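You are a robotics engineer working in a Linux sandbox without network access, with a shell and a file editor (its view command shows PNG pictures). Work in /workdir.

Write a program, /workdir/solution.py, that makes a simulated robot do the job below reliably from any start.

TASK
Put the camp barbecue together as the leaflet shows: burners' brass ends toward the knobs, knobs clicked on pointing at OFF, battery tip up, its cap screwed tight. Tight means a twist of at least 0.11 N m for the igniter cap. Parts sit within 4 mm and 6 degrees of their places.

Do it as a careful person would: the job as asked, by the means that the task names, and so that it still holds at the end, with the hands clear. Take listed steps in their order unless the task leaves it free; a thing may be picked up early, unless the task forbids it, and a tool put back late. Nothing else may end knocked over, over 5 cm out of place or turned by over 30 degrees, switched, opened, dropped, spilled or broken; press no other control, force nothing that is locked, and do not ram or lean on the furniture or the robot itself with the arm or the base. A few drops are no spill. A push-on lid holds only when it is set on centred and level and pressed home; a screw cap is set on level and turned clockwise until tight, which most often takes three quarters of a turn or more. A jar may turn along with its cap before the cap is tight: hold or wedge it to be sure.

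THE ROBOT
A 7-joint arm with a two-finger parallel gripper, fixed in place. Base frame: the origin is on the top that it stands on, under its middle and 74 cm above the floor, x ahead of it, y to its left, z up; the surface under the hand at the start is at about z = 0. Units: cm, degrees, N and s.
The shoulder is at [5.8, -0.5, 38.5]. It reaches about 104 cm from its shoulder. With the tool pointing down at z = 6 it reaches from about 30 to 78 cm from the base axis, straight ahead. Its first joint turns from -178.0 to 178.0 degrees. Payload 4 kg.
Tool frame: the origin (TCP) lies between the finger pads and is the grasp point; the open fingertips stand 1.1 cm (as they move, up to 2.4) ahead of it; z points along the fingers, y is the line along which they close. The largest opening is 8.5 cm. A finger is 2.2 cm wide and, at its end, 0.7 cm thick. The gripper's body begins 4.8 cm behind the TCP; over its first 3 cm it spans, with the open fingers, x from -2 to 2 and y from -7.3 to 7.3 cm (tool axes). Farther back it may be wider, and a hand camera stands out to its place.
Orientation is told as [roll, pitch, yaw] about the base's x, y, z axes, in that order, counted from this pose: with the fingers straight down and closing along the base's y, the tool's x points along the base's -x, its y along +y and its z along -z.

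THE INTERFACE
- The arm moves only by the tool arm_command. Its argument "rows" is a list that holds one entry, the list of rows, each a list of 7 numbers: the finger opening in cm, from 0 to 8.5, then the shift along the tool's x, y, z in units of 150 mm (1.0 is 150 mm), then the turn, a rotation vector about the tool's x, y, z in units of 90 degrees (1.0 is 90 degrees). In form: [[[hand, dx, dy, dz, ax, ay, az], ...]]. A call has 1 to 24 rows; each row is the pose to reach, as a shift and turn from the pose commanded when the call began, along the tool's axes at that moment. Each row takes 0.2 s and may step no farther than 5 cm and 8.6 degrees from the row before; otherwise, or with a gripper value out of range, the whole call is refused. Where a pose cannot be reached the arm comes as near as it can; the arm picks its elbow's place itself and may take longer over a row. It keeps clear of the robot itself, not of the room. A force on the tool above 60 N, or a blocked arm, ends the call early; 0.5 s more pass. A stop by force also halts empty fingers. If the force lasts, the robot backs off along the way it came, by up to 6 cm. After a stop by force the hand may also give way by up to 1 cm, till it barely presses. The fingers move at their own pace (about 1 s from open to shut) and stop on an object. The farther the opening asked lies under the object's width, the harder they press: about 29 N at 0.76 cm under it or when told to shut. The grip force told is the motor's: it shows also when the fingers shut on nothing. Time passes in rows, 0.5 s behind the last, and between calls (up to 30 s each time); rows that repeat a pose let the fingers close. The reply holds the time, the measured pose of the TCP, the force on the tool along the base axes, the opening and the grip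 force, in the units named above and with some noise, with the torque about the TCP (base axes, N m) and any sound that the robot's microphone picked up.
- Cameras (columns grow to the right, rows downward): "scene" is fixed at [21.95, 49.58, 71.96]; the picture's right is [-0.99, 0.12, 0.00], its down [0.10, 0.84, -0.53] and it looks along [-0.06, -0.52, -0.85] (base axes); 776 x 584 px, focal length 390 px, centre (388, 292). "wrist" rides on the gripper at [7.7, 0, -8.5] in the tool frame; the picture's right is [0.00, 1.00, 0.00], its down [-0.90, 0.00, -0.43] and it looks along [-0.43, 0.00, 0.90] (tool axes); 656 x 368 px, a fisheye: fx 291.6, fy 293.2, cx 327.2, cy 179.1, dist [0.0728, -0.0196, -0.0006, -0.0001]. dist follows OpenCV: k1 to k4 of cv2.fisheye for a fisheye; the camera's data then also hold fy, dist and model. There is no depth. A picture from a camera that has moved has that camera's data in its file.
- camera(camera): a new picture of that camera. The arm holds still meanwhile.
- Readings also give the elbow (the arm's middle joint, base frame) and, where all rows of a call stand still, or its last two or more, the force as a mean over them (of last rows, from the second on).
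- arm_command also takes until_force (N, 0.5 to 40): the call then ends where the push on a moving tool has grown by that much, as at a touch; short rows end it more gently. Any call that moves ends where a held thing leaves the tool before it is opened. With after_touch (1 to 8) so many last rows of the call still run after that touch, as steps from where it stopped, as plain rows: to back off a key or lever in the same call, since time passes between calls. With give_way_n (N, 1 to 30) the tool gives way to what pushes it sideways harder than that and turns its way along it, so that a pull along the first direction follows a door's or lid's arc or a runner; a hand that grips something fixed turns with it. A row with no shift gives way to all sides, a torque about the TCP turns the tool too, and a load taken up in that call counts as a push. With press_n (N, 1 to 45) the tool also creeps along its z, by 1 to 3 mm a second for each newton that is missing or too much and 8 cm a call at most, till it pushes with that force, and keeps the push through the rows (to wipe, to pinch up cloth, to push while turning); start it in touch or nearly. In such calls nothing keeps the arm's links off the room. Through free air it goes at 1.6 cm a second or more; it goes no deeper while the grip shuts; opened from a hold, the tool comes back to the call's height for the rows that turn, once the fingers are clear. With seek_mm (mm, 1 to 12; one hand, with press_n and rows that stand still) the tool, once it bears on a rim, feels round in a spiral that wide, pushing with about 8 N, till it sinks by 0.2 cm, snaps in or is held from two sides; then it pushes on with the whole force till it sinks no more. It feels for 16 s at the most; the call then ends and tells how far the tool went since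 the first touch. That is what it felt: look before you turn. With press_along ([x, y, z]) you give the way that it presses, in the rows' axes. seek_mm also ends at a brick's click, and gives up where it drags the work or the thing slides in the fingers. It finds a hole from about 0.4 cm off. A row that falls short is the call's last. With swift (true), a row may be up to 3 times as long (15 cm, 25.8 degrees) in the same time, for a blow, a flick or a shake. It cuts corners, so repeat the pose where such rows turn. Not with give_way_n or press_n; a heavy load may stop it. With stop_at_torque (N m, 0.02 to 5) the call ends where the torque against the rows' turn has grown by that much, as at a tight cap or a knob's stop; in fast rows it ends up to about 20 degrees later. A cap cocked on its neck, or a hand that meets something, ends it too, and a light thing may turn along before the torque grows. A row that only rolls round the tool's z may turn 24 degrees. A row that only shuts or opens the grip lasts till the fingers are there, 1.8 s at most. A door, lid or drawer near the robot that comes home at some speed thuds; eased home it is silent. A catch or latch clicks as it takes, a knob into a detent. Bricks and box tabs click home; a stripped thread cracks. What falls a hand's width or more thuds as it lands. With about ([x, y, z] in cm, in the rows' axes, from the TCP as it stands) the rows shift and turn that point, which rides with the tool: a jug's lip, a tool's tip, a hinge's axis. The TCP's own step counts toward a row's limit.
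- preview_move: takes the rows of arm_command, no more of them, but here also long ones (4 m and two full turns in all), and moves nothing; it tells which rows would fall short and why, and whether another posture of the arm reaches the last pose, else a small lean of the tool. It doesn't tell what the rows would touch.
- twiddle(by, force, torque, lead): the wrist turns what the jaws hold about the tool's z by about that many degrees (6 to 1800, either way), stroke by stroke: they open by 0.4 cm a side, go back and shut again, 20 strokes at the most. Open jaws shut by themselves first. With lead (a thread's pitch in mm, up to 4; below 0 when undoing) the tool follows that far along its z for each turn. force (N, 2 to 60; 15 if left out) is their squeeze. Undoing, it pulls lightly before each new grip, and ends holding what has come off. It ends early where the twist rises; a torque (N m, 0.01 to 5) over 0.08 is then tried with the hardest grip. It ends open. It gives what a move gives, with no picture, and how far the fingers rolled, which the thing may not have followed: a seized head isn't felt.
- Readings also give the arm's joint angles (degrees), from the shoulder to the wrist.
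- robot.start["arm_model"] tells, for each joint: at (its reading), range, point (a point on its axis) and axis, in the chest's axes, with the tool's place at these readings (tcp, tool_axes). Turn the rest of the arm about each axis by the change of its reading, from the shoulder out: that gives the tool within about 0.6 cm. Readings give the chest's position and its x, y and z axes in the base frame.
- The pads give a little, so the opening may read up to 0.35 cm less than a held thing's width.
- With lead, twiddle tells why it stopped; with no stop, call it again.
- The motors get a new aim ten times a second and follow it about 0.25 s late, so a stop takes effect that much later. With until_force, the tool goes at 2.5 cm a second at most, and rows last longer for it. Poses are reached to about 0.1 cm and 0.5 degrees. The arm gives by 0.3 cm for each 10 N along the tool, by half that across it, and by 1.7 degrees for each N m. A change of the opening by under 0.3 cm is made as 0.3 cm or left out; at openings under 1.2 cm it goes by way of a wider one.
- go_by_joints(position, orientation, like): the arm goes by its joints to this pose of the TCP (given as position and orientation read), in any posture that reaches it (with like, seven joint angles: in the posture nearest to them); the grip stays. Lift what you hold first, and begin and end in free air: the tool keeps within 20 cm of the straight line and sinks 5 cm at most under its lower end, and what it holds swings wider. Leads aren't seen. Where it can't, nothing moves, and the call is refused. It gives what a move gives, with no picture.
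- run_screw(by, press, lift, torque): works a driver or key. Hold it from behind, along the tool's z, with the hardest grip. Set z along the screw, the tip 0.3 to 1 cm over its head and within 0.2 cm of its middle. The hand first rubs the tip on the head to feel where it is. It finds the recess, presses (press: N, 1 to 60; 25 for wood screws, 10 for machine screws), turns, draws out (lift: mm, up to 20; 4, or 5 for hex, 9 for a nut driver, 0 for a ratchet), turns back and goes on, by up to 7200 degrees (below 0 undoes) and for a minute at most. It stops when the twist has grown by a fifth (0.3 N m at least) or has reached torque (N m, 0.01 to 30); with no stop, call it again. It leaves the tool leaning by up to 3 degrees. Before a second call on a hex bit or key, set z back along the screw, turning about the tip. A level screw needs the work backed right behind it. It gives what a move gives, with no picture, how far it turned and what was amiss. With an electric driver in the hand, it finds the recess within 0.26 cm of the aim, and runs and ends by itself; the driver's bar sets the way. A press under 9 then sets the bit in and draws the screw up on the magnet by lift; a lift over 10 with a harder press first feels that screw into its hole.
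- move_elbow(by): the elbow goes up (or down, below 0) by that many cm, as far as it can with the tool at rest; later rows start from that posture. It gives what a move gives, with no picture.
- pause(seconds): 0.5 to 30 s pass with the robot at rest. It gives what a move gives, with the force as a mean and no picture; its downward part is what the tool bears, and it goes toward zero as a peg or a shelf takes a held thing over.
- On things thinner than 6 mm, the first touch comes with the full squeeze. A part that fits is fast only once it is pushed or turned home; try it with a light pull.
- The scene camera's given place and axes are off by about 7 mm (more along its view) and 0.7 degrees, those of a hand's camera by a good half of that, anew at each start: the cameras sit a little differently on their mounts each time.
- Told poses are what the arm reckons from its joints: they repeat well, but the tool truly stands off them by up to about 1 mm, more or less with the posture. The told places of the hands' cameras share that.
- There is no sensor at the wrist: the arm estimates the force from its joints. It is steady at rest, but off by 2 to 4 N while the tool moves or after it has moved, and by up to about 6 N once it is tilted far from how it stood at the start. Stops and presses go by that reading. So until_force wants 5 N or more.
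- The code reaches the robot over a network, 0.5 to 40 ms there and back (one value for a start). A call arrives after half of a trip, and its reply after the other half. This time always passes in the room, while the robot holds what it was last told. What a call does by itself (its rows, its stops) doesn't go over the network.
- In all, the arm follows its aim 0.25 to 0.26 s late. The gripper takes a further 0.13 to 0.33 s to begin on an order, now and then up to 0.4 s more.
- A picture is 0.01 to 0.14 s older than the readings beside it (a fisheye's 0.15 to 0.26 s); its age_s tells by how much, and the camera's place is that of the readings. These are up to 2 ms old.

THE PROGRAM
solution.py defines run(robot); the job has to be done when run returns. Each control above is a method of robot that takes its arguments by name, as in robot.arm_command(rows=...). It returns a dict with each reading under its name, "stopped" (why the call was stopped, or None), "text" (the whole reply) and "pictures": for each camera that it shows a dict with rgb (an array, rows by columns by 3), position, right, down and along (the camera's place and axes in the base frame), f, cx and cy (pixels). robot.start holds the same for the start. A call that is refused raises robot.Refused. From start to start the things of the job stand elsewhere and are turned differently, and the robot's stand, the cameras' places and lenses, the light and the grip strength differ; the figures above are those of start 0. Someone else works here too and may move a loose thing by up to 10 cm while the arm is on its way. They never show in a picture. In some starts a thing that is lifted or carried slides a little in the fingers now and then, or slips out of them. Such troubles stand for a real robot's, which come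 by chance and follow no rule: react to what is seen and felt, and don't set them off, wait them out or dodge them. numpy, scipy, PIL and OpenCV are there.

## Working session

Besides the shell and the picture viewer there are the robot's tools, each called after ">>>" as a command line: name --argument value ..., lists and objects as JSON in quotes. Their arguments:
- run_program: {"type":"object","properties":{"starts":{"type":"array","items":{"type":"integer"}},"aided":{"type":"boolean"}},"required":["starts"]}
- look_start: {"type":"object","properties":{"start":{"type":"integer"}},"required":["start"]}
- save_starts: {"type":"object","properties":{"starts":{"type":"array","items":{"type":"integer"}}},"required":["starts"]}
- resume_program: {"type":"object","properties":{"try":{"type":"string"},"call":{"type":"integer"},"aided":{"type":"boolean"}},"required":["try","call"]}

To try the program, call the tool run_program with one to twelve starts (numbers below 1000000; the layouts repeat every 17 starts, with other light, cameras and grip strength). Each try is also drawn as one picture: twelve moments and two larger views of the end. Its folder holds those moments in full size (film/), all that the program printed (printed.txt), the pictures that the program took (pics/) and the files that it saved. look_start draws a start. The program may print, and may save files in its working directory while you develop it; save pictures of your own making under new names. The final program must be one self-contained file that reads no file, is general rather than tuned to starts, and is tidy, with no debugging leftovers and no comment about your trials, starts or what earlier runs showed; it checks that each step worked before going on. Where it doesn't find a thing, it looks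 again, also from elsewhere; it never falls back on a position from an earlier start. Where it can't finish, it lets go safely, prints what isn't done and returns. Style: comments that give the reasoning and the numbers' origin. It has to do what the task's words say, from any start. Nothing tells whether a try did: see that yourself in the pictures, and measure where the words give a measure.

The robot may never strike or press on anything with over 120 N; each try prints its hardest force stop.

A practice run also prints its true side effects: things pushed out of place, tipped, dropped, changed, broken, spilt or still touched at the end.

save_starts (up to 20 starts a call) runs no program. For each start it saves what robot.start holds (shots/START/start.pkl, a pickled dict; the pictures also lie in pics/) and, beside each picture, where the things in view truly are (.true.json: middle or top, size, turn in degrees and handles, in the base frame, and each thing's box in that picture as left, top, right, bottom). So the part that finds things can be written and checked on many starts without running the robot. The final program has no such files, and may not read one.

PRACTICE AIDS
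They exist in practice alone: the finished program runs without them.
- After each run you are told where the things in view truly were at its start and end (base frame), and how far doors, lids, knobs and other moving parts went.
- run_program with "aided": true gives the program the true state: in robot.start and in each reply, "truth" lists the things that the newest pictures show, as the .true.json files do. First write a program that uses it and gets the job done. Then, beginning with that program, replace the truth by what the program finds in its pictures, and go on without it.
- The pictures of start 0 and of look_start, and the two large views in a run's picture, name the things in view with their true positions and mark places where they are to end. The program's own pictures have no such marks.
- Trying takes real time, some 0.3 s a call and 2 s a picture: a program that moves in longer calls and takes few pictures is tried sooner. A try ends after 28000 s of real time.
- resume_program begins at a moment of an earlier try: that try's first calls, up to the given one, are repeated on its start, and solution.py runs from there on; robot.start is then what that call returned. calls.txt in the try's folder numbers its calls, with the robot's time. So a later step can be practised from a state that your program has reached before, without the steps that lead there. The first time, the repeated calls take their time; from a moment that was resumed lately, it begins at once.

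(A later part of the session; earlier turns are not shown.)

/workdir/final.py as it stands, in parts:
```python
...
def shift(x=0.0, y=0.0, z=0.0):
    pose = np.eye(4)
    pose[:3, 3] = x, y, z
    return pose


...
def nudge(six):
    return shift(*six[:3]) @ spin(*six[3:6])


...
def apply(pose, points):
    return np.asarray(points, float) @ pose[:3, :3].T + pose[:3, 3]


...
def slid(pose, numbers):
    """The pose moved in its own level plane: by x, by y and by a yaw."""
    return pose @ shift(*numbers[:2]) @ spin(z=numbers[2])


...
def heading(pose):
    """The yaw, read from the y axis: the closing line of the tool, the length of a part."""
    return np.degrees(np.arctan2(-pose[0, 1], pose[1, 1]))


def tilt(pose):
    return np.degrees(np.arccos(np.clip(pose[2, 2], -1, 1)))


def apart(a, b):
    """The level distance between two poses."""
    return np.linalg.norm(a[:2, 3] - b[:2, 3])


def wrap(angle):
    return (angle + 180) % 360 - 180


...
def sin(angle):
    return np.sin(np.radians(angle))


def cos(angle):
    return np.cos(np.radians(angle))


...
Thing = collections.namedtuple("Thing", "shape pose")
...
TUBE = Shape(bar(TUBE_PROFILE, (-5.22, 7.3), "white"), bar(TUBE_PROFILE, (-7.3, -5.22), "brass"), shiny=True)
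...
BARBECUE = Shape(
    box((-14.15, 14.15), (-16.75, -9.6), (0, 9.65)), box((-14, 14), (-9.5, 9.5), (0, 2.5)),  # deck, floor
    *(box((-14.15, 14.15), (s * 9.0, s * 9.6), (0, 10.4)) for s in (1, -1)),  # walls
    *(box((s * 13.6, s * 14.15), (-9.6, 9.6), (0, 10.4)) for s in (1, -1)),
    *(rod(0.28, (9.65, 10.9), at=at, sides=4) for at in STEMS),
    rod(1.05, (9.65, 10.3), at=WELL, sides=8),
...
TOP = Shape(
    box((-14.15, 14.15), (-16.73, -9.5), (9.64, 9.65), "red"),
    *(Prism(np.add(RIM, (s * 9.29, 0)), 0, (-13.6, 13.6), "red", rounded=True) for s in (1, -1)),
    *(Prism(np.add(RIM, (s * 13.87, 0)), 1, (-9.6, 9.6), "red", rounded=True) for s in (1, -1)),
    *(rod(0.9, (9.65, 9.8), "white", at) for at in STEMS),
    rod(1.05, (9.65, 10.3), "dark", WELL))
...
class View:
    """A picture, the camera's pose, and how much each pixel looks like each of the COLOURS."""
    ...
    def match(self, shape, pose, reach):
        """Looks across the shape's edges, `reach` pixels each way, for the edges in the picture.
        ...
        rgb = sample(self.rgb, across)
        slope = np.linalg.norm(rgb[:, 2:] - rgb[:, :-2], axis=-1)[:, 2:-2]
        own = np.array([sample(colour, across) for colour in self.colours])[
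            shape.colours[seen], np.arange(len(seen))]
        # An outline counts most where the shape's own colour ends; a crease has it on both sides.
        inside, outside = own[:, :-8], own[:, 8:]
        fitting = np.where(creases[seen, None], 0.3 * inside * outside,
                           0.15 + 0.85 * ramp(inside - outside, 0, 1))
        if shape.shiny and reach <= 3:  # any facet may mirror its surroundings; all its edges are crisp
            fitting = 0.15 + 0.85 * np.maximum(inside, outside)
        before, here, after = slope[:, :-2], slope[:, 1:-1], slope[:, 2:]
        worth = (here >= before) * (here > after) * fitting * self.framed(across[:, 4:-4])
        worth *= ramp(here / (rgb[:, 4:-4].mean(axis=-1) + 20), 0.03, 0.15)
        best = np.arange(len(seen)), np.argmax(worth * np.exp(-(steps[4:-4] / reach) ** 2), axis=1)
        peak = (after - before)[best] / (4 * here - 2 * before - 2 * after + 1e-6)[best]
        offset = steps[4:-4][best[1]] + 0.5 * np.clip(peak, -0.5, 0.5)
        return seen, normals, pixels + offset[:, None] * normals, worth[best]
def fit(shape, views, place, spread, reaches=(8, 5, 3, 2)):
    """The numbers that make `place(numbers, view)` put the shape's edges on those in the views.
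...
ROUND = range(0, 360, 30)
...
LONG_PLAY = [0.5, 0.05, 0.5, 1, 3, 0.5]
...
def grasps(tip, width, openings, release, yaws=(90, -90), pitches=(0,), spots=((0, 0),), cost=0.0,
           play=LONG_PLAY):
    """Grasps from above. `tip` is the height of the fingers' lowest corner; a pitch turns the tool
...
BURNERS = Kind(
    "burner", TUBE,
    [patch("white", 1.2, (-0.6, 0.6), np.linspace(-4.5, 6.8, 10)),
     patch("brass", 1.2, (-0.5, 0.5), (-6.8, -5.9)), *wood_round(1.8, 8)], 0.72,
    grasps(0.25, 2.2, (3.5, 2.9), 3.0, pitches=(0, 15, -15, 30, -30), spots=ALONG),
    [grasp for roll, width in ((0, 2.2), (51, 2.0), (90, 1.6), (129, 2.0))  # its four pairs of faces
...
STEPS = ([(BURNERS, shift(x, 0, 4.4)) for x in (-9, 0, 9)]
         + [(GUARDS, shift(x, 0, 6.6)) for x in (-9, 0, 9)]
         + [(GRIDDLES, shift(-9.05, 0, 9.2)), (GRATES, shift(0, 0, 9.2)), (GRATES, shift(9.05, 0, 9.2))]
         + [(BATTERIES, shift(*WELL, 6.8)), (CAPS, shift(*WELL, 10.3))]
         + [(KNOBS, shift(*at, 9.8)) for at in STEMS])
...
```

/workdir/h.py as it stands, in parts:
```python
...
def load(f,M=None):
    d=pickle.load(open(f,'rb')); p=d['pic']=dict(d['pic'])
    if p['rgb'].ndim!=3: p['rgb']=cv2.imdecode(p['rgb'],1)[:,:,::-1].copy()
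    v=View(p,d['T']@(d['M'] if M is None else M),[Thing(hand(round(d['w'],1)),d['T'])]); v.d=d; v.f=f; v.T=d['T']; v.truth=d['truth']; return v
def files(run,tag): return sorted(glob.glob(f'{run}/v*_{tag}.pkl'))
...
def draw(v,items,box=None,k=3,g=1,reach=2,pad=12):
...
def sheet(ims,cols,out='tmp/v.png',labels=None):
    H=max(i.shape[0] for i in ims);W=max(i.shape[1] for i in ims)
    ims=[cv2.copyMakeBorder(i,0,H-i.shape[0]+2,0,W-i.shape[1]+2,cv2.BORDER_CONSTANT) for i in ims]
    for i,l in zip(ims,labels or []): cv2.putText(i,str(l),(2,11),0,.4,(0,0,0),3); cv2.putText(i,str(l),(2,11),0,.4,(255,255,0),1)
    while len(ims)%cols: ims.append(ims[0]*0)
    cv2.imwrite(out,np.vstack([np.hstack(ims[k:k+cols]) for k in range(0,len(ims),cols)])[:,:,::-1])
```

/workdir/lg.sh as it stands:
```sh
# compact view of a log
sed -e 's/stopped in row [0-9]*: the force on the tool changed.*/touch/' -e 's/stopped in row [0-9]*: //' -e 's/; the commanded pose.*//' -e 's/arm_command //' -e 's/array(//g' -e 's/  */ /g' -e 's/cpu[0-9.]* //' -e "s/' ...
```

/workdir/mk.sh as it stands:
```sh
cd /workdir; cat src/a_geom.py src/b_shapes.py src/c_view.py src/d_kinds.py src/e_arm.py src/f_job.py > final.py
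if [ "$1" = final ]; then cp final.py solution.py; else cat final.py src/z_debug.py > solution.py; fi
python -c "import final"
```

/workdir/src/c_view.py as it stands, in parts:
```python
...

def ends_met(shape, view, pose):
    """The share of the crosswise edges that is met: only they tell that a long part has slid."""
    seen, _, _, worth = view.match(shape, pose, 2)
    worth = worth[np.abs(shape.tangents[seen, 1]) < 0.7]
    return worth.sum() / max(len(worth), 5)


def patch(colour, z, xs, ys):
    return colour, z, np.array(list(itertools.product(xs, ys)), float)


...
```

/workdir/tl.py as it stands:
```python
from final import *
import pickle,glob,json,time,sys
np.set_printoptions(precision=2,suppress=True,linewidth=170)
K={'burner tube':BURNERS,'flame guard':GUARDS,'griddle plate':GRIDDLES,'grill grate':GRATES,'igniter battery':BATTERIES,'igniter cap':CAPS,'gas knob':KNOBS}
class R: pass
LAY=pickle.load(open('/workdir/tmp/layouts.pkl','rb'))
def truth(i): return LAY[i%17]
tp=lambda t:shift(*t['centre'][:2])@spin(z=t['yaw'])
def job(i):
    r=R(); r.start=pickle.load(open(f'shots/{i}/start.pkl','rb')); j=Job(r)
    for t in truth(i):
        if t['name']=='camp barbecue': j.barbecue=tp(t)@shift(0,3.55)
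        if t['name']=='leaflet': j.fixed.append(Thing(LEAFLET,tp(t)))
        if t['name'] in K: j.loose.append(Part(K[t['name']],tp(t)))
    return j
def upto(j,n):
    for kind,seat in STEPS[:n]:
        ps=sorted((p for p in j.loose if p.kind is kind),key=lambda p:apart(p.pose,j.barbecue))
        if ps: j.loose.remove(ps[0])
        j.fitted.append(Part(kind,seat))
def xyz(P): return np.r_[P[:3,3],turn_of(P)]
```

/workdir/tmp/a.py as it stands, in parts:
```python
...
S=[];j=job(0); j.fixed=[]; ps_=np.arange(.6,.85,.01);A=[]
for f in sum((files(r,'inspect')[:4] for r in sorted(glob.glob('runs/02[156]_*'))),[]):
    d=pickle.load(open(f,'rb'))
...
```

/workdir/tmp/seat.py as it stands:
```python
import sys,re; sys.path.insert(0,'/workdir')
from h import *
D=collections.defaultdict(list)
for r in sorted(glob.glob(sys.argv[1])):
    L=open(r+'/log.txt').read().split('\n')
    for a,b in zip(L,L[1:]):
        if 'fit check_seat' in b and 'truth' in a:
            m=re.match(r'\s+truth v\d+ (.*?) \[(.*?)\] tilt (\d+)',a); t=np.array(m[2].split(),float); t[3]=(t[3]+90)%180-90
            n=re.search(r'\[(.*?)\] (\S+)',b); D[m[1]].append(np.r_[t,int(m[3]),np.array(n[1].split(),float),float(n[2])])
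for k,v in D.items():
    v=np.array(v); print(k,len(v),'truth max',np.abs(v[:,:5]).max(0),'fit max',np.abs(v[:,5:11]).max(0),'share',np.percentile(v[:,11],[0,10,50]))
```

```bash
cd /workdir && export OMP_NUM_THREADS=1 OPENBLAS_NUM_THREADS=1 && cat > tmp/trk.py <<'E'
import sys; sys.path.insert(0,'/workdir')
from h import *
KN={k.name:(n,k) for n,k in K.items()}
def shares(v,P):
    seen,_,_,w=v.match(TOP,P,2); a=np.abs(TOP.tangents[seen,0])>.7
    return [w[m].sum()/max(m.sum(),10) for m in (a,~a)]+[a.sum(),(~a).sum()]
def one(run):
    out=[]; rng=np.random.default_rng(1)
    for tag in ('lower','check_seat'):
      for f in files(run,tag)[:16]:
        v=load(f); B=v.d['B']
        if v.d['held']: v.blinds.append(Thing(KN[v.d['held'][0]][1].shape,v.T@v.d['held'][1]))
        for k in range(4):
            a=rng.uniform(0,360) if k<2 else rng.choice([0,180] if k==2 else [90,270])+rng.normal()*3; far=rng.uniform(1.5,8)*(k>0)
            B1=B@shift(far*cos(a),far*sin(a))
            n,q=fit(TOP,[v],lambda n,_:slid(B1,n),[.1,.1,.1],(8,5,3,2))
            out.append((tag,v.d['step'],k,f,q,*shares(v,slid(B1,n))))
    return out
if __name__=='__main__':
    import multiprocessing as mp
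    O=sum(mp.Pool(2).map(one,sorted(glob.glob('runs/026_*')+glob.glob('runs/031_*'))),[]); pickle.dump(O,open('tmp/trk.pkl','wb'))
    for tag in ('lower','check_seat'):
      for s in range(14):
        T=np.array([o[4:] for o in O if o[:3]==(tag,s,0)]); F=np.array([o[4:] for o in O if o[:2]==(tag,s) and o[2]])
        print(tag,s,len(T),'share',np.percentile(T[:,0],[0,10,50]),np.percentile(F[:,0],[50,90,100]),'| min',np.percentile(T[:,1:3].min(1),[0,10,50]),np.percentile(F[:,1:3].min(1),[50,90,100]),T[:,3:].min(0))
E
time python tmp/trk.py
```

```text
lower 0 29 share [0.42 0.44 0.46] [0.08 0.19 0.32] | min [0.41 0.43 0.47] [0.03 0.09 0.3 ] [174. 162.]
lower 1 20 share [0.42 0.44 0.46] [0.11 0.23 0.26] | min [0.45 0.45 0.46] [0.03 0.12 0.13] [219. 227.]
lower 2 19 share [0.44 0.46 0.48] [0.09 0.2  0.22] | min [0.46 0.46 0.48] [0.04 0.08 0.12] [101.  57.]
lower 3 19 share [0.27 0.32 0.4 ] [0.07 0.2  0.3 ] | min [0.29 0.33 0.42] [0.04 0.09 0.25] [110. 105.]
lower 4 19 share [0.26 0.27 0.43] [0.11 0.22 0.3 ] | min [0.37 0.39 0.44] [0.03 0.09 0.2 ] [110. 115.]
lower 5 19 share [0.38 0.4  0.46] [0.17 0.24 0.31] | min [0.43 0.45 0.47] [0.05 0.19 0.24] [106. 107.]
lower 6 20 share [0.34 0.37 0.45] [0.14 0.25 0.32] | min [0.37 0.43 0.47] [0.03 0.08 0.1 ] [77. 79.]
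lower 7 27 share [0.14 0.28 0.31] [0.05 0.13 0.17] | min [0.12 0.29 0.32] [0.03 0.05 0.1 ] [ 84. 110.]
lower 8 30 share [0.08 0.23 0.31] [0.05 0.12 0.22] | min [0.02 0.12 0.34] [0.04 0.08 0.33] [88. 67.]
lower 9 13 share [0.27 0.29 0.35] [0.07 0.17 0.21] | min [0.26 0.29 0.32] [0.05 0.08 0.09] [31. 16.]
lower 10 13 share [0.22 0.29 0.3 ] [0.07 0.1  0.11] | min [0.21 0.27 0.29] [0.05 0.09 0.13] [292. 159.]
lower 11 25 share [0.25 0.26 0.32] [0.08 0.15 0.19] | min [0.24 0.25 0.28] [0.04 0.07 0.14] [210. 141.]
lower 12 13 share [0.21 0.21 0.25] [0.08 0.12 0.14] | min [0.21 0.21 0.23] [0.06 0.07 0.14] [301. 157.]
lower 13 14 share [0.16 0.17 0.25] [0.06 0.16 0.37] | min [0.06 0.1  0.24] [0.04 0.09 0.17] [182. 121.]
check_seat 0 20 share [0.33 0.37 0.43] [0.15 0.26 0.31] | min [0.39 0.4  0.45] [0.04 0.09 0.13] [182. 166.]
check_seat 1 20 share [0.35 0.41 0.46] [0.11 0.26 0.31] | min [0.38 0.4  0.46] [0.04 0.07 0.11] [177. 162.]
check_seat 2 19 share [0.4  0.41 0.47] [0.12 0.19 0.29] | min [0.39 0.4  0.46] [0.04 0.07 0.09] [145. 153.]
check_seat 3 19 share [0.37 0.42 0.51] [0.14 0.27 0.29] | min [0.41 0.45 0.54] [0.05 0.08 0.09] [201. 197.]
check_seat 4 19 share [0.38 0.41 0.51] [0.13 0.22 0.28] | min [0.35 0.43 0.55] [0.04 0.08 0.13] [119. 160.]
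check_seat 5 19 share [0.42 0.43 0.48] [0.14 0.25 0.29] | min [0.37 0.41 0.49] [0.05 0.08 0.09] [136. 155.]
check_seat 6 19 share [0.33 0.42 0.46] [0.04 0.2  0.3 ] | min [0.44 0.46 0.51] [0.04 0.09 0.17] [185. 155.]
check_seat 7 18 share [0.32 0.34 0.38] [0.1  0.21 0.29] | min [0.32 0.35 0.39] [0.04 0.09 0.13] [178. 160.]
check_seat 8 14 share [0.32 0.36 0.39] [0.1  0.2  0.33] | min [0.37 0.42 0.46] [0.05 0.06 0.08] [201. 199.]
check_seat 9 14 share [0.33 0.36 0.41] [0.08 0.13 0.19] | min [0.33 0.35 0.38] [0.04 0.08 0.12] [128.  77.]
check_seat 10 14 share [0.36 0.4  0.43] [0.11 0.17 0.21] | min [0.46 0.47 0.49] [0.04 0.07 0.22] [152. 123.]
check_seat 11 12 share [0.32 0.33 0.36] [0.1  0.14 0.24] | min [0.25 0.29 0.34] [0.06 0.12 0.19] [420. 246.]
check_seat 12 11 share [0.24 0.26 0.32] [0.07 0.2  0.21] | min [0.23 0.28 0.36] [0.05 0.07 0.09] [245. 186.]
check_seat 13 10 share [0.19 0.2  0.29] [0.07 0.11 0.2 ] | min [0.21 0.25 0.32] [0.04 0.06 0.09] [245. 131.]
real	0m39.179s
user	1m15.678s
sys	0m0.476s
```

```bash
cd /workdir && export OMP_NUM_THREADS=1 OPENBLAS_NUM_THREADS=1 && python tmp/seat.py 'runs/0[23][16]*'; python - <<'E'
from h import *
O=pickle.load(open('tmp/trk.pkl','rb'))
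L=[o for o in O if o[2]==0 and min(o[5:7])<.22]
for o in L: print(o[3],o[1],np.array(o[4:]))
ims=[]
for o in L[:6]:
    v=load(o[3]); ims.append(draw(v,[(TOP,v.d['B'])],box=(0,0,656,368),k=1,reach=3))
sheet(ims,2,labels=[o[3] for o in L])
E
sh lg.sh runs/031_start121 150 | tail -45
```

```text
burner tube 76 truth max [0.15 0.24 0.   1.05 0.  ] fit max [0.26 0.2  0.08 0.26 0.42 2.73] share [0.14 0.26 0.36]
flame guard 71 truth max [0.16 0.25 0.   1.05 0.  ] fit max [0.19 0.15 0.06 0.16 0.24 0.53] share [0.1  0.11 0.13]
griddle plate 23 truth max [0.16 0.2  0.   1.05 0.  ] fit max [0.18 0.23 0.1  1.03 0.37 0.51] share [0.28 0.31 0.36]
grill grate 39 truth max [0.24 0.6  0.5  1.02 6.  ] fit max [0.16 0.46 0.15 0.82 0.38 0.39] share [0.11 0.19 0.22]
igniter battery 16 truth max [ 0.2   0.28  0.   87.59  0.  ] fit max [0.16 0.46 0.04 0.61 0.21 0.05] share [0.29 0.3  0.43]
igniter cap 16 truth max [ 0.2   0.2   0.6  87.81  0.  ] fit max [0.22 0.27 0.1  0.29 0.15 0.45] share [0.64 0.66 0.69]
gas knob 38 truth max [0.24 0.14 0.   6.1  0.  ] fit max [0.25 0.1  0.07 0.37 0.5  1.09] share [0.38 0.41 0.45]
runs/026_start103/v073_lower.pkl 8 [  0.25   0.39   0.2  167.   131.  ]
runs/026_start106/v053_lower.pkl 8 [ 0.18  0.32  0.07 91.   87.  ]
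runs/026_start110/v070_lower.pkl 12 [  0.22   0.21   0.5  312.   174.  ]
runs/026_start110/v074_lower.pkl 13 [  0.17   0.18   0.33 286.   157.  ]
runs/026_start110/v075_check_seat.pkl 13 [  0.19   0.21   0.29 328.   158.  ]
runs/026_start111/v060_lower.pkl 8 [ 0.12  0.41  0.02 88.   70.  ]
runs/026_start113/v053_lower.pkl 8 [  0.23   0.46   0.07 100.    98.  ]
runs/026_start113/v075_lower.pkl 13 [  0.18   0.21   0.34 316.   180.  ]
runs/026_start114/v065_lower.pkl 8 [  0.28   0.48   0.19 132.    78.  ]
runs/026_start114/v085_lower.pkl 13 [  0.25   0.44   0.06 254.   121.  ]
runs/026_start114/v086_lower.pkl 13 [  0.26   0.45   0.07 257.   128.  ]
runs/031_start123/v053_lower.pkl 8 [  0.08   0.21   0.13 111.   113.  ]
runs/031_start123/v075_lower.pkl 10 [  0.22   0.21   0.35 298.   173.  ]
runs/031_start124/v076_lower.pkl 8 [  0.31   0.5    0.15 118.    71.  ]
runs/031_start124/v108_lower.pkl 13 [  0.18   0.19   0.33 303.   164.  ]
runs/031_start125/v054_lower.pkl 7 [  0.14   0.12   0.27 103.   148.  ]
runs/031_start126/v077_lower.pkl 12 [  0.21   0.21   0.48 315.   181.  ]
runs/031_start126/v081_lower.pkl 13 [  0.16   0.19   0.32 332.   214.  ]
 fit measure_held [ 0. 0. 0.08 -0. 0.02 0. ] 0.16
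 take #878 t1412 1.22 22.0
 truth v146 gas knob [-0.02 -0.09 -0.02] tilt 0
 fit measure_held [ 0. 0. 0.04 -0. 0. 0. ] 0.12
 fit track_barbecue [-0.03 0.01 -0.01] 0.33
!! SETBACK install 885 the arm fell short of its aim [62.39 -7.24 16.15] 1.22
!! SETBACK withdraw 887 the arm fell short of its aim [62.28 -7.22 18.59] 1.22
 893 {uf: 6} [64.82, 5.29, 3.66] 1.22 touch
 descend #893 t1442 -0.11 [0.8, -1.0, 0.2]
 withdraw #896 t1446 cpu0.4
 fit measure_barbecue [ 0.02 0.48 -0.44 0.17 -0.02 0.01 0.01 -0.35 0.29] 0.43
 measure_barbecue #913 t1473 [ 45.62 -7.66 0. 0. 0. 129.9 ] [-0.08 -0.12 -0.37 -0.42 -0.41 0.35]
 TRUTH er tube[-9. 0.1 5.2]y0t0 er tube[9. 0.1 5.2]y0t0 er tube[-0. 0. 5.2]y0t0 e guard[-9.1 -0.1 7.7]y0t0 e guard[-0. 0. 7.7]y0t0 e guard[9. 0.1 7.7]
 survey #931 t1494 knob[ 6.7 -21.3 163.8] knob[ -2.3 -23. 161.3] knob2[ 57.9 32.5 -84.8] [-40.1 22.3 6. ]
 plan #931 t1494 ('knob', [ 6.7, -21.3, 163.8]), 'w1.2 at[0. 0.6] yaw90 tilt24', [-10.5, -13. , 9.8, 0. , 0. , 0. ]))
 inspect #943 t1523 knob [ 6.7 -21.3 163.4] TRUE
 plan #943 t1523 ('knob', [ 6.7, -21.3, 163.4]), 'w1.2 at[0. 0.6] yaw90 tilt24', [-10.5, -13. , 9.8, 0. , 0. , 0. ]))
 descend #950 t1535 0.08 [1.8, -1.4, 2.1]
 truth v160 gas knob [-0.03 -0.04 0.03] tilt 0
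 fit measure_held [-0. -0. -0.03 -0. 0. 0. ] 0.2
 take #955 t1539 1.22 21.5
 truth v161 gas knob [-0.02 -0.11 0.01] tilt 0
 fit measure_held [ 0. -0. 0.07 0. 0.01 -0. ] 0.09
 fit track_barbecue [-0.03 -0.04 0.01] 0.52
!! SETBACK install 963 the arm fell short of its aim [62.01 -7.72 16.52] 1.22
!! SETBACK withdraw 965 the arm fell short of its aim [62. -7.69 18.92] 1.22
 971 {uf: 6} [58.19, 11.27, 4.02] 1.22 touch
 descend #971 t1574 -0.03 [2.2, -2.3, 1.2]
 withdraw #974 t1578 cpu0.4
 fit measure_barbecue [-0.01 0.51 0.09 -0.01 0.04 -0.01 0.05 0.05 -0.06] 0.43
 measure_barbecue #991 t1607 [ 45.62 -7.68 0. 0. 0. 129.99] [-0.09 -0.08 -0.38 -0.37 -0.36 0.29]
 TRUTH er tube[-9. 0.1 5.2]y0t0 er tube[9. 0. 5.2]y0t0 er tube[-0. 0. 5.2]y0t0 e guard[-9.1 -0.1 7.7]y0t0 e guard[-0. 0. 7.7]y0t0 e guard[9. 0. 7.7]y0
 survey #1012 t1633 knob[ 6.6 -21.3 163.4] knob[ -2.4 -23. 161.8] knob1[-14.7 34.5 50.9] [-39.8 21.6 4. ]
 plan #1012 t1633 ('knob', [ 6.6, -21.3, 163.4]), 'w1.2 at[-0. 0.6] yaw-90 tilt24', [-10.5, -13. , 9.8, 0. , 0. , 0. ]))
 inspect #1021 t1654 knob [ 6.6 -21.3 163.2] TRUE
 plan #1021 t1654 ('knob', [ 6.6, -21.3, 163.2]), 'w1.2 at[-0. 0.6] yaw-90 tilt24', [-10.5, -13. , 9.8, 0. , 0. , 0. ]))
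 descend #1027 t1664 0.01 [0.8, -0.8, 1.4]
 truth v176 gas knob [ 0.05 -0.04 0.01] tilt 0
 fit measure_held [ 0. 0. 0.09 -0. 0.02 0. ] 0.33
 take #1032 t1668 1.22 22.0
 truth v177 gas knob [ 0.07 0.09 -0.12] tilt 0
 fit measure_held [-0. 0. -0. -0. -0. 0.] 0.23
 fit track_barbecue [0.07 0.09 0.01] 0.42
!! SETBACK install 1038 the arm fell short of its aim [61.78 -7.85 16.46] 1.22
!! SETBACK withdraw 1040 the arm fell short of its aim [61.73 -7.79 18.83] 1.22
```

View /workdir/tmp/v.png

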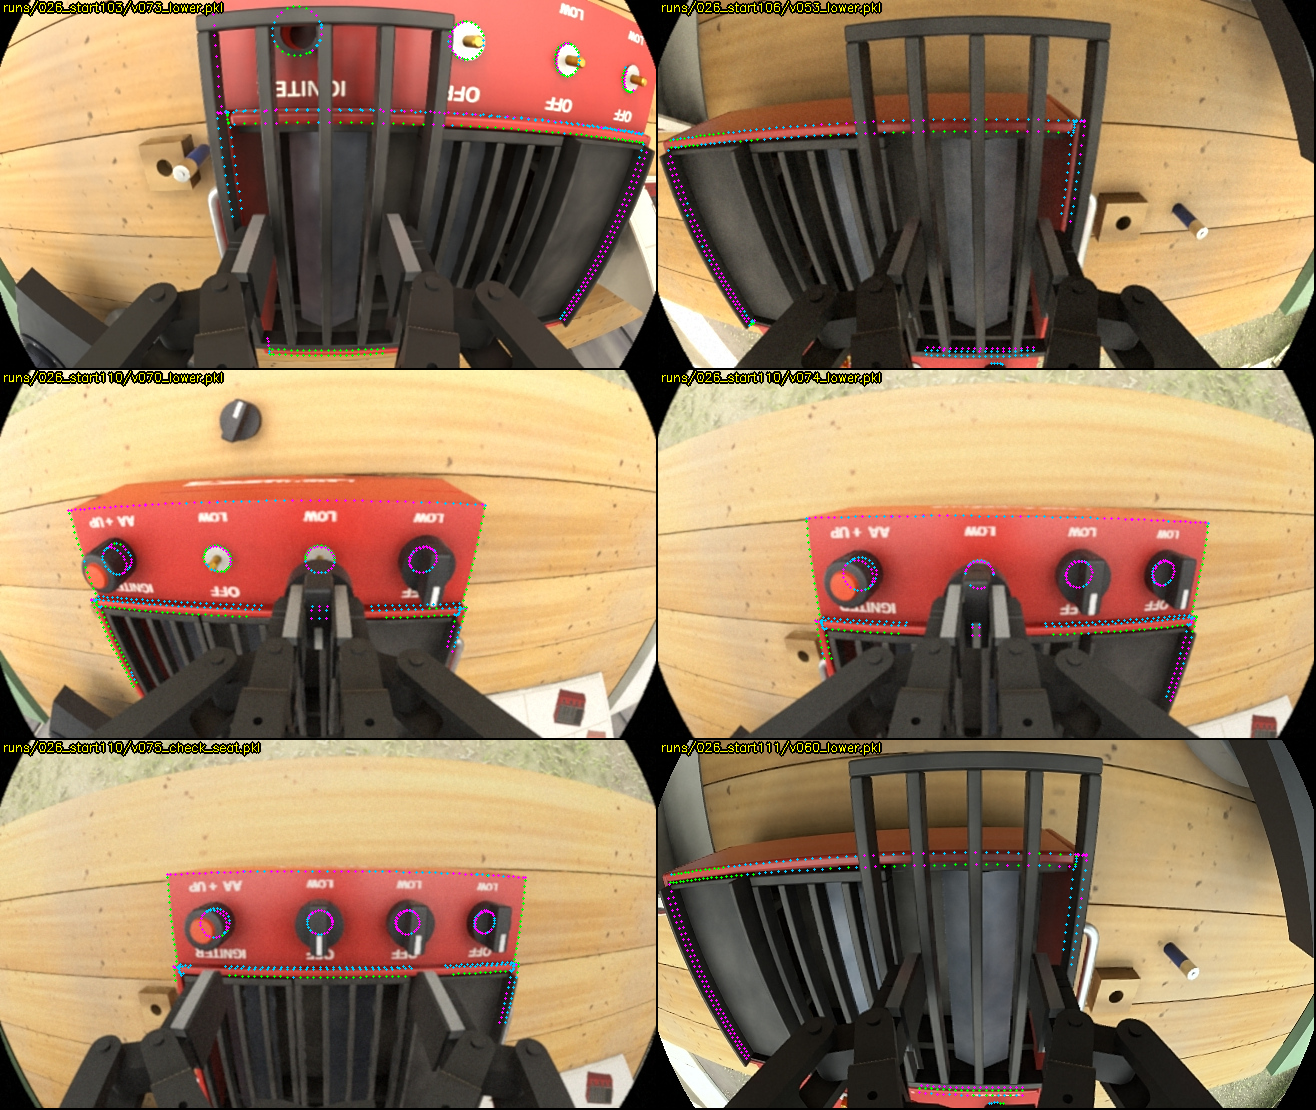

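```bash
cd /workdir && export OMP_NUM_THREADS=1 OPENBLAS_NUM_THREADS=1 && python - <<'E'
s=open('src/c_view.py').read()
a=s.index('def ends_met'); b=s.index('def patch(')
s=s[:a]+'''def confirms(view, shape, pose):
    """The lesser of the shares of lengthwise and of crosswise edges that a view meets.

    A thing that has slid along some of its edges still meets those. Where next to none show,
    the share is taken as middling."""
    seen, _, _, worth = view.match(shape, pose, 2)
    lengthwise = np.abs(shape.tangents[seen, 1]) > 0.7
    return min((worth[edges].sum() + 1) / (edges.sum() + 3) for edges in (lengthwise, ~lengthwise))


'''+s[b:]
open('src/c_view.py','w').write(s)
E
sh mk.sh; cat > tmp/trk.py <<'E'
import sys; sys.path.insert(0,'/workdir'); sys.path.insert(0,'/workdir/tmp')
from h import *
KN={k.name:(n,k) for n,k in K.items()}
def target(v):
    T=[t for t in v.truth if t['name'] in K and t['foot_top_z'][0]<.3 and t['tilt']<5]
    a=apply(v.T,(0,0,v.T[2,3]/-v.T[2,2])); return min(T,key=lambda t:np.linalg.norm(a[:2]-t['centre'][:2])-(3 if 'griddle' in t['name'] else 0))
def off(k,rng):
    a=rng.uniform(0,360) if k<2 else rng.choice([0,180] if k==2 else [90,270])+rng.normal()*3; far=rng.uniform(1.5,8)*(k>0)
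    return shift(far*cos(a),far*sin(a))
def one(run):
    out=[]; rng=np.random.default_rng(1)
    for f in files(run,'lower')[:16]:
        v=load(f); B=v.d['B']; kind=KN[v.d['held'][0]][1]; H=v.d['held'][1]; play=kind.grasps[0].play
        for k in range(3):
            H1=shift(x=(k>0)*rng.choice([-1,1])*rng.uniform(1.5,4))@H
            n,q=fit(kind.shape,[v],lambda n,_:v.T@nudge(n)@H1,play,(32,24,14,8,5,3,2)[0 if kind.shape.long else 2:])
            P=v.T@nudge(n)@H1
            if k==0: P0=P
            out.append(('held',kind.name,k and apart(P,P0)>.5,f,confirms(v,kind.shape,P)))
        v.blinds.append(Thing(kind.shape,P0)); v.blinds+=[Thing(k.shape,B@s) for k,s in STEPS[6:v.d['step']]]
        for k in range(4):
            B1=B@off(k,rng); n,q=fit(TOP,[v],lambda n,_:slid(B1,n),[.1,.1,.1],(8,5,3,2))
            out.append(('barb',v.d['step'],k>0,f,confirms(v,TOP,slid(B1,n))))
    for f in files(run,'inspect')[:16]:
        v=load(f); t=target(v); kind=K[t['name']]; P0=tp(t); v.blinds.append(Thing(BARBECUE,v.d['B']))
        for k in (0,0,1,2,3):
            P=slid(P0@off(k,rng),rng.normal(size=3)*[.2,.2,2 if kind.shape.long else 8])
            n,q=fit(kind.shape,[v],lambda n,_:slid(P,n),[1,1,.01 if kind.turns is ROUND else 20],(14,9,6,4,3,2)); P=slid(P,n)
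            if k==0: out.append(('err',kind.name,False,f,apart(P,P0))); out.append(('yaw',kind.name,False,f,abs(wrap(heading(P)-heading(P0)))))
            out.append(('insp',kind.name,k>0 and apart(P,P0)>.5,f,confirms(v,kind.shape,P)))
    return out
if __name__=='__main__':
    import multiprocessing as mp
    O=sum(mp.Pool(2).map(one,sorted(glob.glob('runs/026_*')+glob.glob('runs/031_*'))),[]); pickle.dump(O,open('tmp/trk.pkl','wb'))
    for key in sorted({o[:2] for o in O},key=str):
        T=[o[4] for o in O if o[:2]==key and not o[2]]; F=[o[4] for o in O if o[:2]==key and o[2]]
        print(*key,len(T),np.percentile(T,[0,3,10,50] if F else [50,90,97,100]),np.percentile(F,[50,90,97,100]) if F else '')
E
time python tmp/trk.py
```

```text
barb 0 29 [0.42 0.44 0.45 0.47] [0.07 0.15 0.15 0.22]
barb 1 20 [0.46 0.46 0.46 0.47] [0.05 0.08 0.09 0.12]
barb 10 13 [0.23 0.24 0.25 0.3 ] [0.04 0.13 0.14 0.14]
barb 11 25 [0.19 0.2  0.22 0.3 ] [0.04 0.13 0.18 0.19]
barb 12 13 [0.17 0.19 0.24 0.26] [0.03 0.17 0.19 0.22]
barb 13 14 [0.11 0.13 0.18 0.25] [0.04 0.1  0.15 0.16]
barb 2 19 [0.42 0.42 0.45 0.48] [0.05 0.1  0.17 0.33]
barb 3 19 [0.29 0.32 0.34 0.42] [0.06 0.1  0.11 0.13]
barb 4 19 [0.35 0.36 0.37 0.44] [0.06 0.1  0.11 0.16]
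barb 5 19 [0.42 0.43 0.43 0.47] [0.06 0.1  0.11 0.12]
barb 6 20 [0.4  0.4  0.44 0.47] [0.04 0.06 0.08 0.1 ]
barb 7 27 [0.12 0.27 0.36 0.42] [0.03 0.05 0.07 0.14]
barb 8 30 [0.12 0.13 0.29 0.38] [0.04 0.1  0.17 0.23]
barb 9 13 [0.24 0.25 0.27 0.34] [0.05 0.13 0.17 0.33]
err battery 28 [0.05 0.09 0.09 0.09] 
err burner 130 [0.1  0.3  0.33 0.35] 
err flame guard 128 [0.06 0.14 0.16 0.2 ] 
err grate 102 [0.07 0.14 0.14 0.15] 
err griddle 40 [0.07 0.12 0.23 0.25] 
err igniter cap 32 [0.07 0.15 0.16 0.17] 
err knob 90 [0.09 0.14 0.16 0.18] 
held battery 13 [0.26 0.27 0.29 0.37] [0.08 0.15 0.21 0.23]
held burner 74 [0.05 0.12 0.27 0.46] [0.19 0.31 0.34 0.36]
held flame guard 73 [0.36 0.38 0.41 0.45] [0.08 0.24 0.27 0.33]
held grate 85 [0.16 0.16 0.28 0.36] [0.1  0.26 0.32 0.34]
held griddle 25 [0.38 0.43 0.45 0.5 ] [0.11 0.3  0.33 0.33]
held igniter cap 13 [0.42 0.43 0.47 0.52] [0.06 0.07 0.09 0.09]
held knob 52 [0.15 0.15 0.17 0.27] [0.05 0.09 0.11 0.11]
insp battery 28 [0.33 0.35 0.36 0.38] [0.03 0.05 0.06 0.1 ]
insp burner 131 [0.4  0.42 0.49 0.64] [0.13 0.32 0.36 0.77]
insp flame guard 130 [0.22 0.26 0.36 0.54] [0.05 0.13 0.16 0.19]
insp grate 103 [0.57 0.63 0.65 0.69] [0.06 0.35 0.53 0.57]
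insp griddle 41 [0.52 0.52 0.55 0.58] [0.04 0.2  0.22 0.34]
insp igniter cap 32 [0.54 0.55 0.56 0.64] [0.04 0.07 0.17 0.33]
insp knob 91 [0.44 0.45 0.5  0.55] [0.02 0.07 0.23 0.33]
yaw battery 28 [ 6.26 17.05 17.05 17.05] 
yaw burner 130 [0.63 2.5  3.15 3.4 ] 
yaw flame guard 128 [0.39 0.77 0.91 0.96] 
yaw grate 102 [0.33 0.73 1.1  1.54] 
yaw griddle 40 [0.32 0.77 0.9  0.91] 
yaw igniter cap 32 [ 4.99  8.87 11.57 19.66] 
yaw knob 90 [0.58 1.21 1.62 2.09] 
real	1m2.684s
user	1m59.083s
sys	0m0.555s
```

```bash
cd /workdir && export OMP_NUM_THREADS=1 OPENBLAS_NUM_THREADS=1 && cat > tmp/show.py <<'E'
import sys; sys.path.insert(0,'/workdir'); sys.path.insert(0,'/workdir/tmp')
from trk import *
O=pickle.load(open('tmp/trk.pkl','rb')); ims=[];lb=[]; rng=np.random.default_rng(0)
L=sorted([o for o in O if o[:2]==('err','burner')],key=lambda o:-o[4])[:12:2]+sorted([o for o in O if o[:3]==('insp','flame guard',False)],key=lambda o:o[4])[:6:2]
for o in L:
    v=load(o[3]); t=target(v); kind=K[t['name']]; P=tp(t)
    n,q=fit(kind.shape,[v],lambda n,_:slid(P,n),[1,1,20],(14,9,6,4,3,2))
    im=draw(v,[(kind.shape,slid(P,n))],k=2); ims.append(im); lb.append(o[3][14:22]+' %.2f '%o[4]+str(n))
for o in sorted([o for o in O if o[:3]==('held','burner',0)],key=lambda o:o[4])[:3]:
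    v=load(o[3]); H=v.d['held'][1]; n,q=fit(TUBE,[v],lambda n,_:v.T@nudge(n)@H,LONG_PLAY,(32,24,14,8,5,3,2))
    ims.append(draw(v,[(TUBE,v.T@nudge(n)@H)],k=1,pad=60)); lb.append(o[3][14:22]+' %.2f '%o[4]+str(n[:3]))
sheet(ims,6,labels=lb); print(*lb,sep='\n')
E
python tmp/show.py
```

```text
122/v017 0.35 [ 0.33  0.12 -2.3 ]
123/v016 0.33 [ 0.33 -0.03 -1.83]
114/v012 0.33 [ 0.32 -0.03 -1.36]
125/v012 0.32 [ 0.3  -0.12 -2.66]
125/v016 0.31 [ 0.29 -0.11 -3.41]
123/v012 0.31 [ 0.3   0.05 -2.5 ]
119/v047 0.22 [-0.15 -0.01  0.58]
121/v041 0.25 [-0.01 -0.02 -0.36]
119/v046 0.26 [-0.18  0.03  0.49]
121/v015 0.05 [-0.05  0.01 -0.34]
121/v016 0.09 [-0.03  0.01 -0.64]
121/v014 0.12 [ 0.04 -0.    0.01]
```

View /workdir/tmp/v.png

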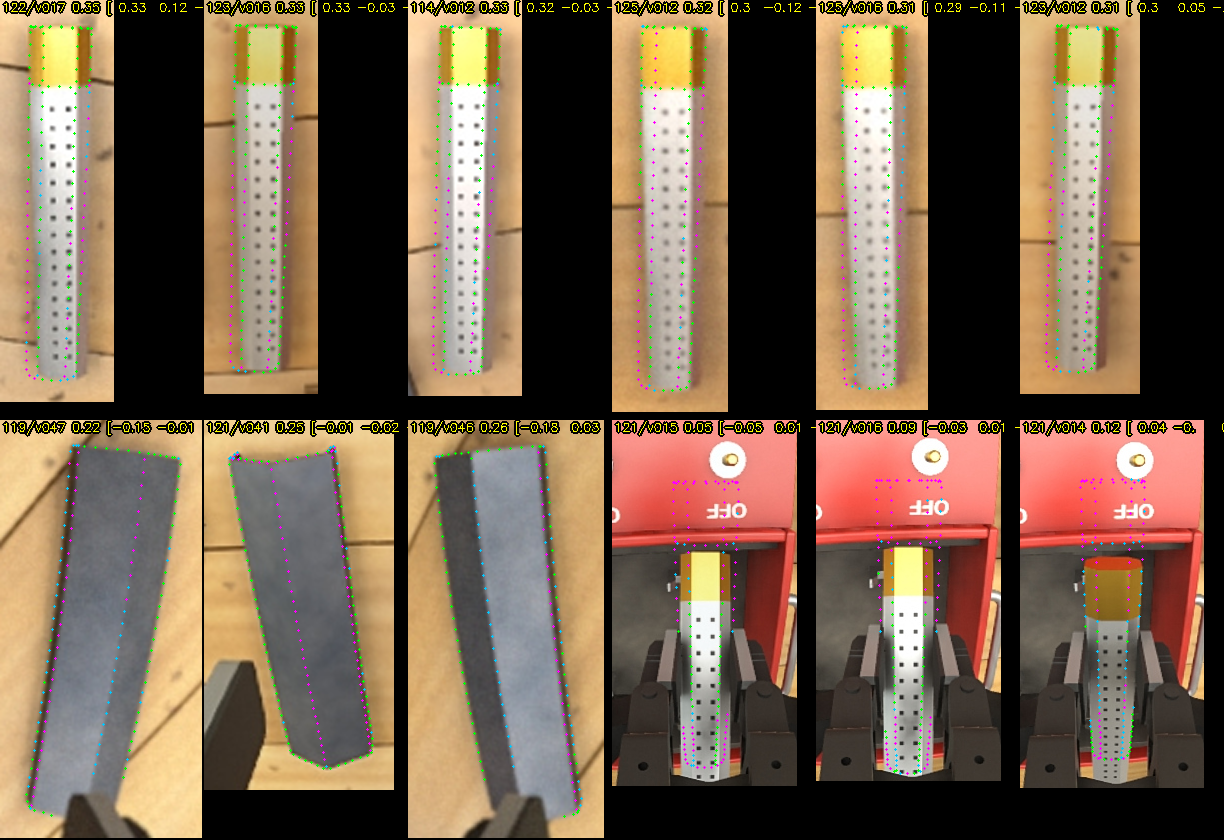

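```bash
cd /workdir && export OMP_NUM_THREADS=1 OPENBLAS_NUM_THREADS=1 && cat > tmp/tube.py <<'E'
import sys; sys.path.insert(0,'/workdir'); sys.path.insert(0,'/workdir/tmp')
from trk import *
import inspect as I, textwrap, final
src=textwrap.dedent(I.getsource(View.match))
def variant(r):
    ns={}; exec(src.replace('reach <= 3','reach <= %d'%r),final.__dict__,ns); View.match=ns['match']
def one(run):
    out=[]; rng=np.random.default_rng(1)
    for f in files(run,'inspect')[:4]:
        v=load(f); t=target(v); kind=K[t['name']]; P0=tp(t)
        if kind is not BURNERS: continue
        for k in range(3):
            P=slid(P0,rng.normal(size=3)*[.2,.2,2])
            for name,r,starts in (('r3',3,[0]),('r0',0,[0]),('r6',6,[0]),('r99',99,[0]),('r3 multi',3,[0,.3,-.3])):
                variant(r)
                n,q=fit(TUBE,[v],lambda n,_:slid(P,n),[1,1,20],(14,9,6,4,3,2)); Q=slid(P,n)
                if len(starts)>1:
                    R=[(fit(TUBE,[v],lambda n,_:slid(S,n),[1,1,20],(4,3,2)),S) for s in starts for S in [slid(Q,[s,0,-8*s*w]) for w in (0,1)]]
                    (n,q),S=max(R,key=lambda r:r[0][1]); Q=slid(S,n)
                out.append((name,apart(Q,P0),abs(wrap(heading(Q)-heading(P0))),confirms(v,TUBE,Q)))
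    for f in files(run,'lower')[:4]:
        v=load(f); ts=[t for t in v.truth if 'tube' in t['name'] and t['foot_top_z'][0]>11]
        if v.d['held'][0]!='burner' or not ts or '121' in f: continue
        for k in range(2):
          H=nudge(rng.normal(size=6)*[.3,.03,.2,.3,1,.3])@v.d['held'][1]
          for name,r in (('h3',3),('h0',0),('h6',6),('h99',99)):
            variant(r); n,q=fit(TUBE,[v],lambda n,_:v.T@nudge(n)@H,LONG_PLAY,(32,24,14,8,5,3,2)); Q=v.T@nudge(n)@H
            out.append((name,np.linalg.norm(apply(Q,TUBE.middle)-ts[0]['centre']),abs(tilt(Q)-ts[0]['tilt']),confirms(v,TUBE,Q)))
    return out
if __name__=='__main__':
    import multiprocessing as mp
    O=sum(mp.Pool(2).map(one,sorted(glob.glob('runs/02[156]_*')+glob.glob('runs/031_*'))),[])
    for key in sorted({o[0] for o in O}):
        A=np.array([o[1:] for o in O if o[0]==key]); print(key,len(A),np.percentile(A[:,0],[50,90,97,100]),np.percentile(A[:,1],[50,90,97,100]),np.percentile(A[:,2],[0,3,10,50]))
E
time python tmp/tube.py
```

```text
h0 148 [0.1  0.16 0.19 0.22] [0.37 0.64 1.09 1.5 ] [0.21 0.23 0.24 0.28]
h3 148 [0.09 0.16 0.18 0.2 ] [0.36 0.68 1.07 1.47] [0.32 0.35 0.37 0.47]
h6 148 [0.09 0.16 0.18 0.19] [0.37 0.67 1.07 1.47] [0.32 0.35 0.37 0.47]
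h99 148 [0.09 0.16 0.18 0.2 ] [0.36 0.68 1.07 1.47] [0.32 0.35 0.37 0.47]
r0 345 [0.09 0.26 0.32 0.37] [0.53 2.42 2.85 3.28] [0.21 0.24 0.26 0.33]
r3 345 [0.09 0.26 0.32 0.35] [0.53 2.4  2.9  3.42] [0.38 0.41 0.46 0.63]
r3 multi 345 [0.07 0.14 0.2  0.26] [0.3  0.82 1.02 1.17] [0.41 0.49 0.55 0.64]
r6 345 [0.08 0.26 0.31 0.35] [0.48 2.37 2.83 3.43] [0.39 0.42 0.46 0.63]
r99 345 [0.07 0.16 0.26 0.46] [0.32 0.91 2.24 2.99] [0.41 0.47 0.52 0.63]
real	0m39.554s
user	1m15.924s
sys	0m0.697s
```

```bash
cd /workdir && export OMP_NUM_THREADS=1 OPENBLAS_NUM_THREADS=1 && cat > tmp/tube.py <<'E'
import sys; sys.path.insert(0,'/workdir'); sys.path.insert(0,'/workdir/tmp')
from trk import *
def A(v,P,kind):
    sp=[1,1,.01 if kind.turns is ROUND else 20]
    n,q=fit(kind.shape,[v],lambda n,_:slid(P,n),sp,(14,9,6,4,3,2)); Q=slid(P,n)
    R=[(fit(kind.shape,[v],lambda n,_:slid(S,n),sp,(3,3,2)),S) for x in (0,.3,-.3) for w in (0,2,-2) for S in [slid(Q,[x,0,w])]]
    (n,q),S=max(R,key=lambda r:r[0][1]); return slid(S,n)
def B(v,P,kind):
    sp=[1,1,.01 if kind.turns is ROUND else 20]
    R=[(fit(kind.shape,[v],lambda n,_:slid(S,n),sp,re),S) for x in (0,.3,-.3) for re in ((14,9,6,4,3,2),(3,3,3,2)) for S in [slid(P,[x,0,0])]]
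    (n,q),S=max(R,key=lambda r:r[0][1]); return slid(S,n)
def one(run):
    out=[]; rng=np.random.default_rng(1)
    for f in files(run,'inspect')[:15]:
        v=load(f); t=target(v); kind=K[t['name']]; P0=tp(t)
        for k in range(2 if kind is BURNERS else 1):
            P=slid(P0,rng.normal(size=3)*[.25,.25,2 if kind.shape.long else 10])
            for fn in (A,B):
                Q=fn(v,P,kind); out.append((kind.name+fn.__name__,apart(Q,P0),abs(wrap(heading(Q)-heading(P0))),confirms(v,kind.shape,Q)))
    return out
if __name__=='__main__':
    import multiprocessing as mp
    O=sum(mp.Pool(2).map(one,sorted(glob.glob('runs/02[156]_*')+glob.glob('runs/031_*'))),[])
    for key in sorted({o[0] for o in O}):
        A=np.array([o[1:] for o in O if o[0]==key]); print(key,len(A),np.percentile(A[:,0],[50,90,97,100]),np.percentile(A[:,1],[50,90,97,100]),np.percentile(A[:,2],[0,3,10,50]))
E
time python tmp/tube.py
```

```text
batteryA 34 [0.06 0.11 0.15 0.2 ] [4.2  8.63 8.83 8.83] [0.33 0.33 0.35 0.37]
batteryB 34 [0.06 0.11 0.16 0.2 ] [4.4  6.83 6.83 6.83] [0.32 0.33 0.35 0.37]
burnerA 238 [0.07 0.14 0.2  0.26] [0.3  0.82 1.02 1.17] [0.41 0.49 0.55 0.64]
burnerB 238 [0.07 0.14 0.2  0.26] [0.3  0.82 1.02 2.35] [0.41 0.49 0.55 0.64]
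flame guardA 120 [0.07 0.15 0.19 0.27] [0.38 0.77 0.99 1.26] [0.22 0.3  0.38 0.56]
flame guardB 120 [0.07 0.15 0.19 0.27] [0.38 0.78 0.99 1.26] [0.22 0.3  0.38 0.55]
grateA 66 [0.07 0.14 0.15 0.35] [0.33 0.82 1.08 1.54] [0.5  0.62 0.65 0.69]
grateB 66 [0.07 0.14 0.15 0.35] [0.32 0.82 1.08 1.54] [0.5  0.62 0.65 0.69]
griddleA 36 [0.08 0.14 0.25 0.29] [0.34 0.84 0.92 1.15] [0.52 0.55 0.55 0.58]
griddleB 36 [0.08 0.14 0.25 0.29] [0.32 0.84 0.92 1.15] [0.52 0.55 0.55 0.58]
igniter capA 30 [0.08 0.15 0.19 0.3 ] [ 4.15  8.83  8.99 10.07] [0.52 0.55 0.57 0.64]
igniter capB 30 [0.08 0.15 0.18 0.3 ] [ 4.92  6.83  7.25 10.07] [0.51 0.54 0.57 0.64]
knobA 84 [0.08 0.14 0.23 0.38] [0.57 1.08 1.47 2.27] [0.45 0.5  0.51 0.56]
knobB 84 [0.08 0.14 0.22 0.38] [0.57 1.14 1.66 2.25] [0.45 0.49 0.51 0.56]
real	1m1.065s
user	1m51.894s
sys	0m0.500s
```

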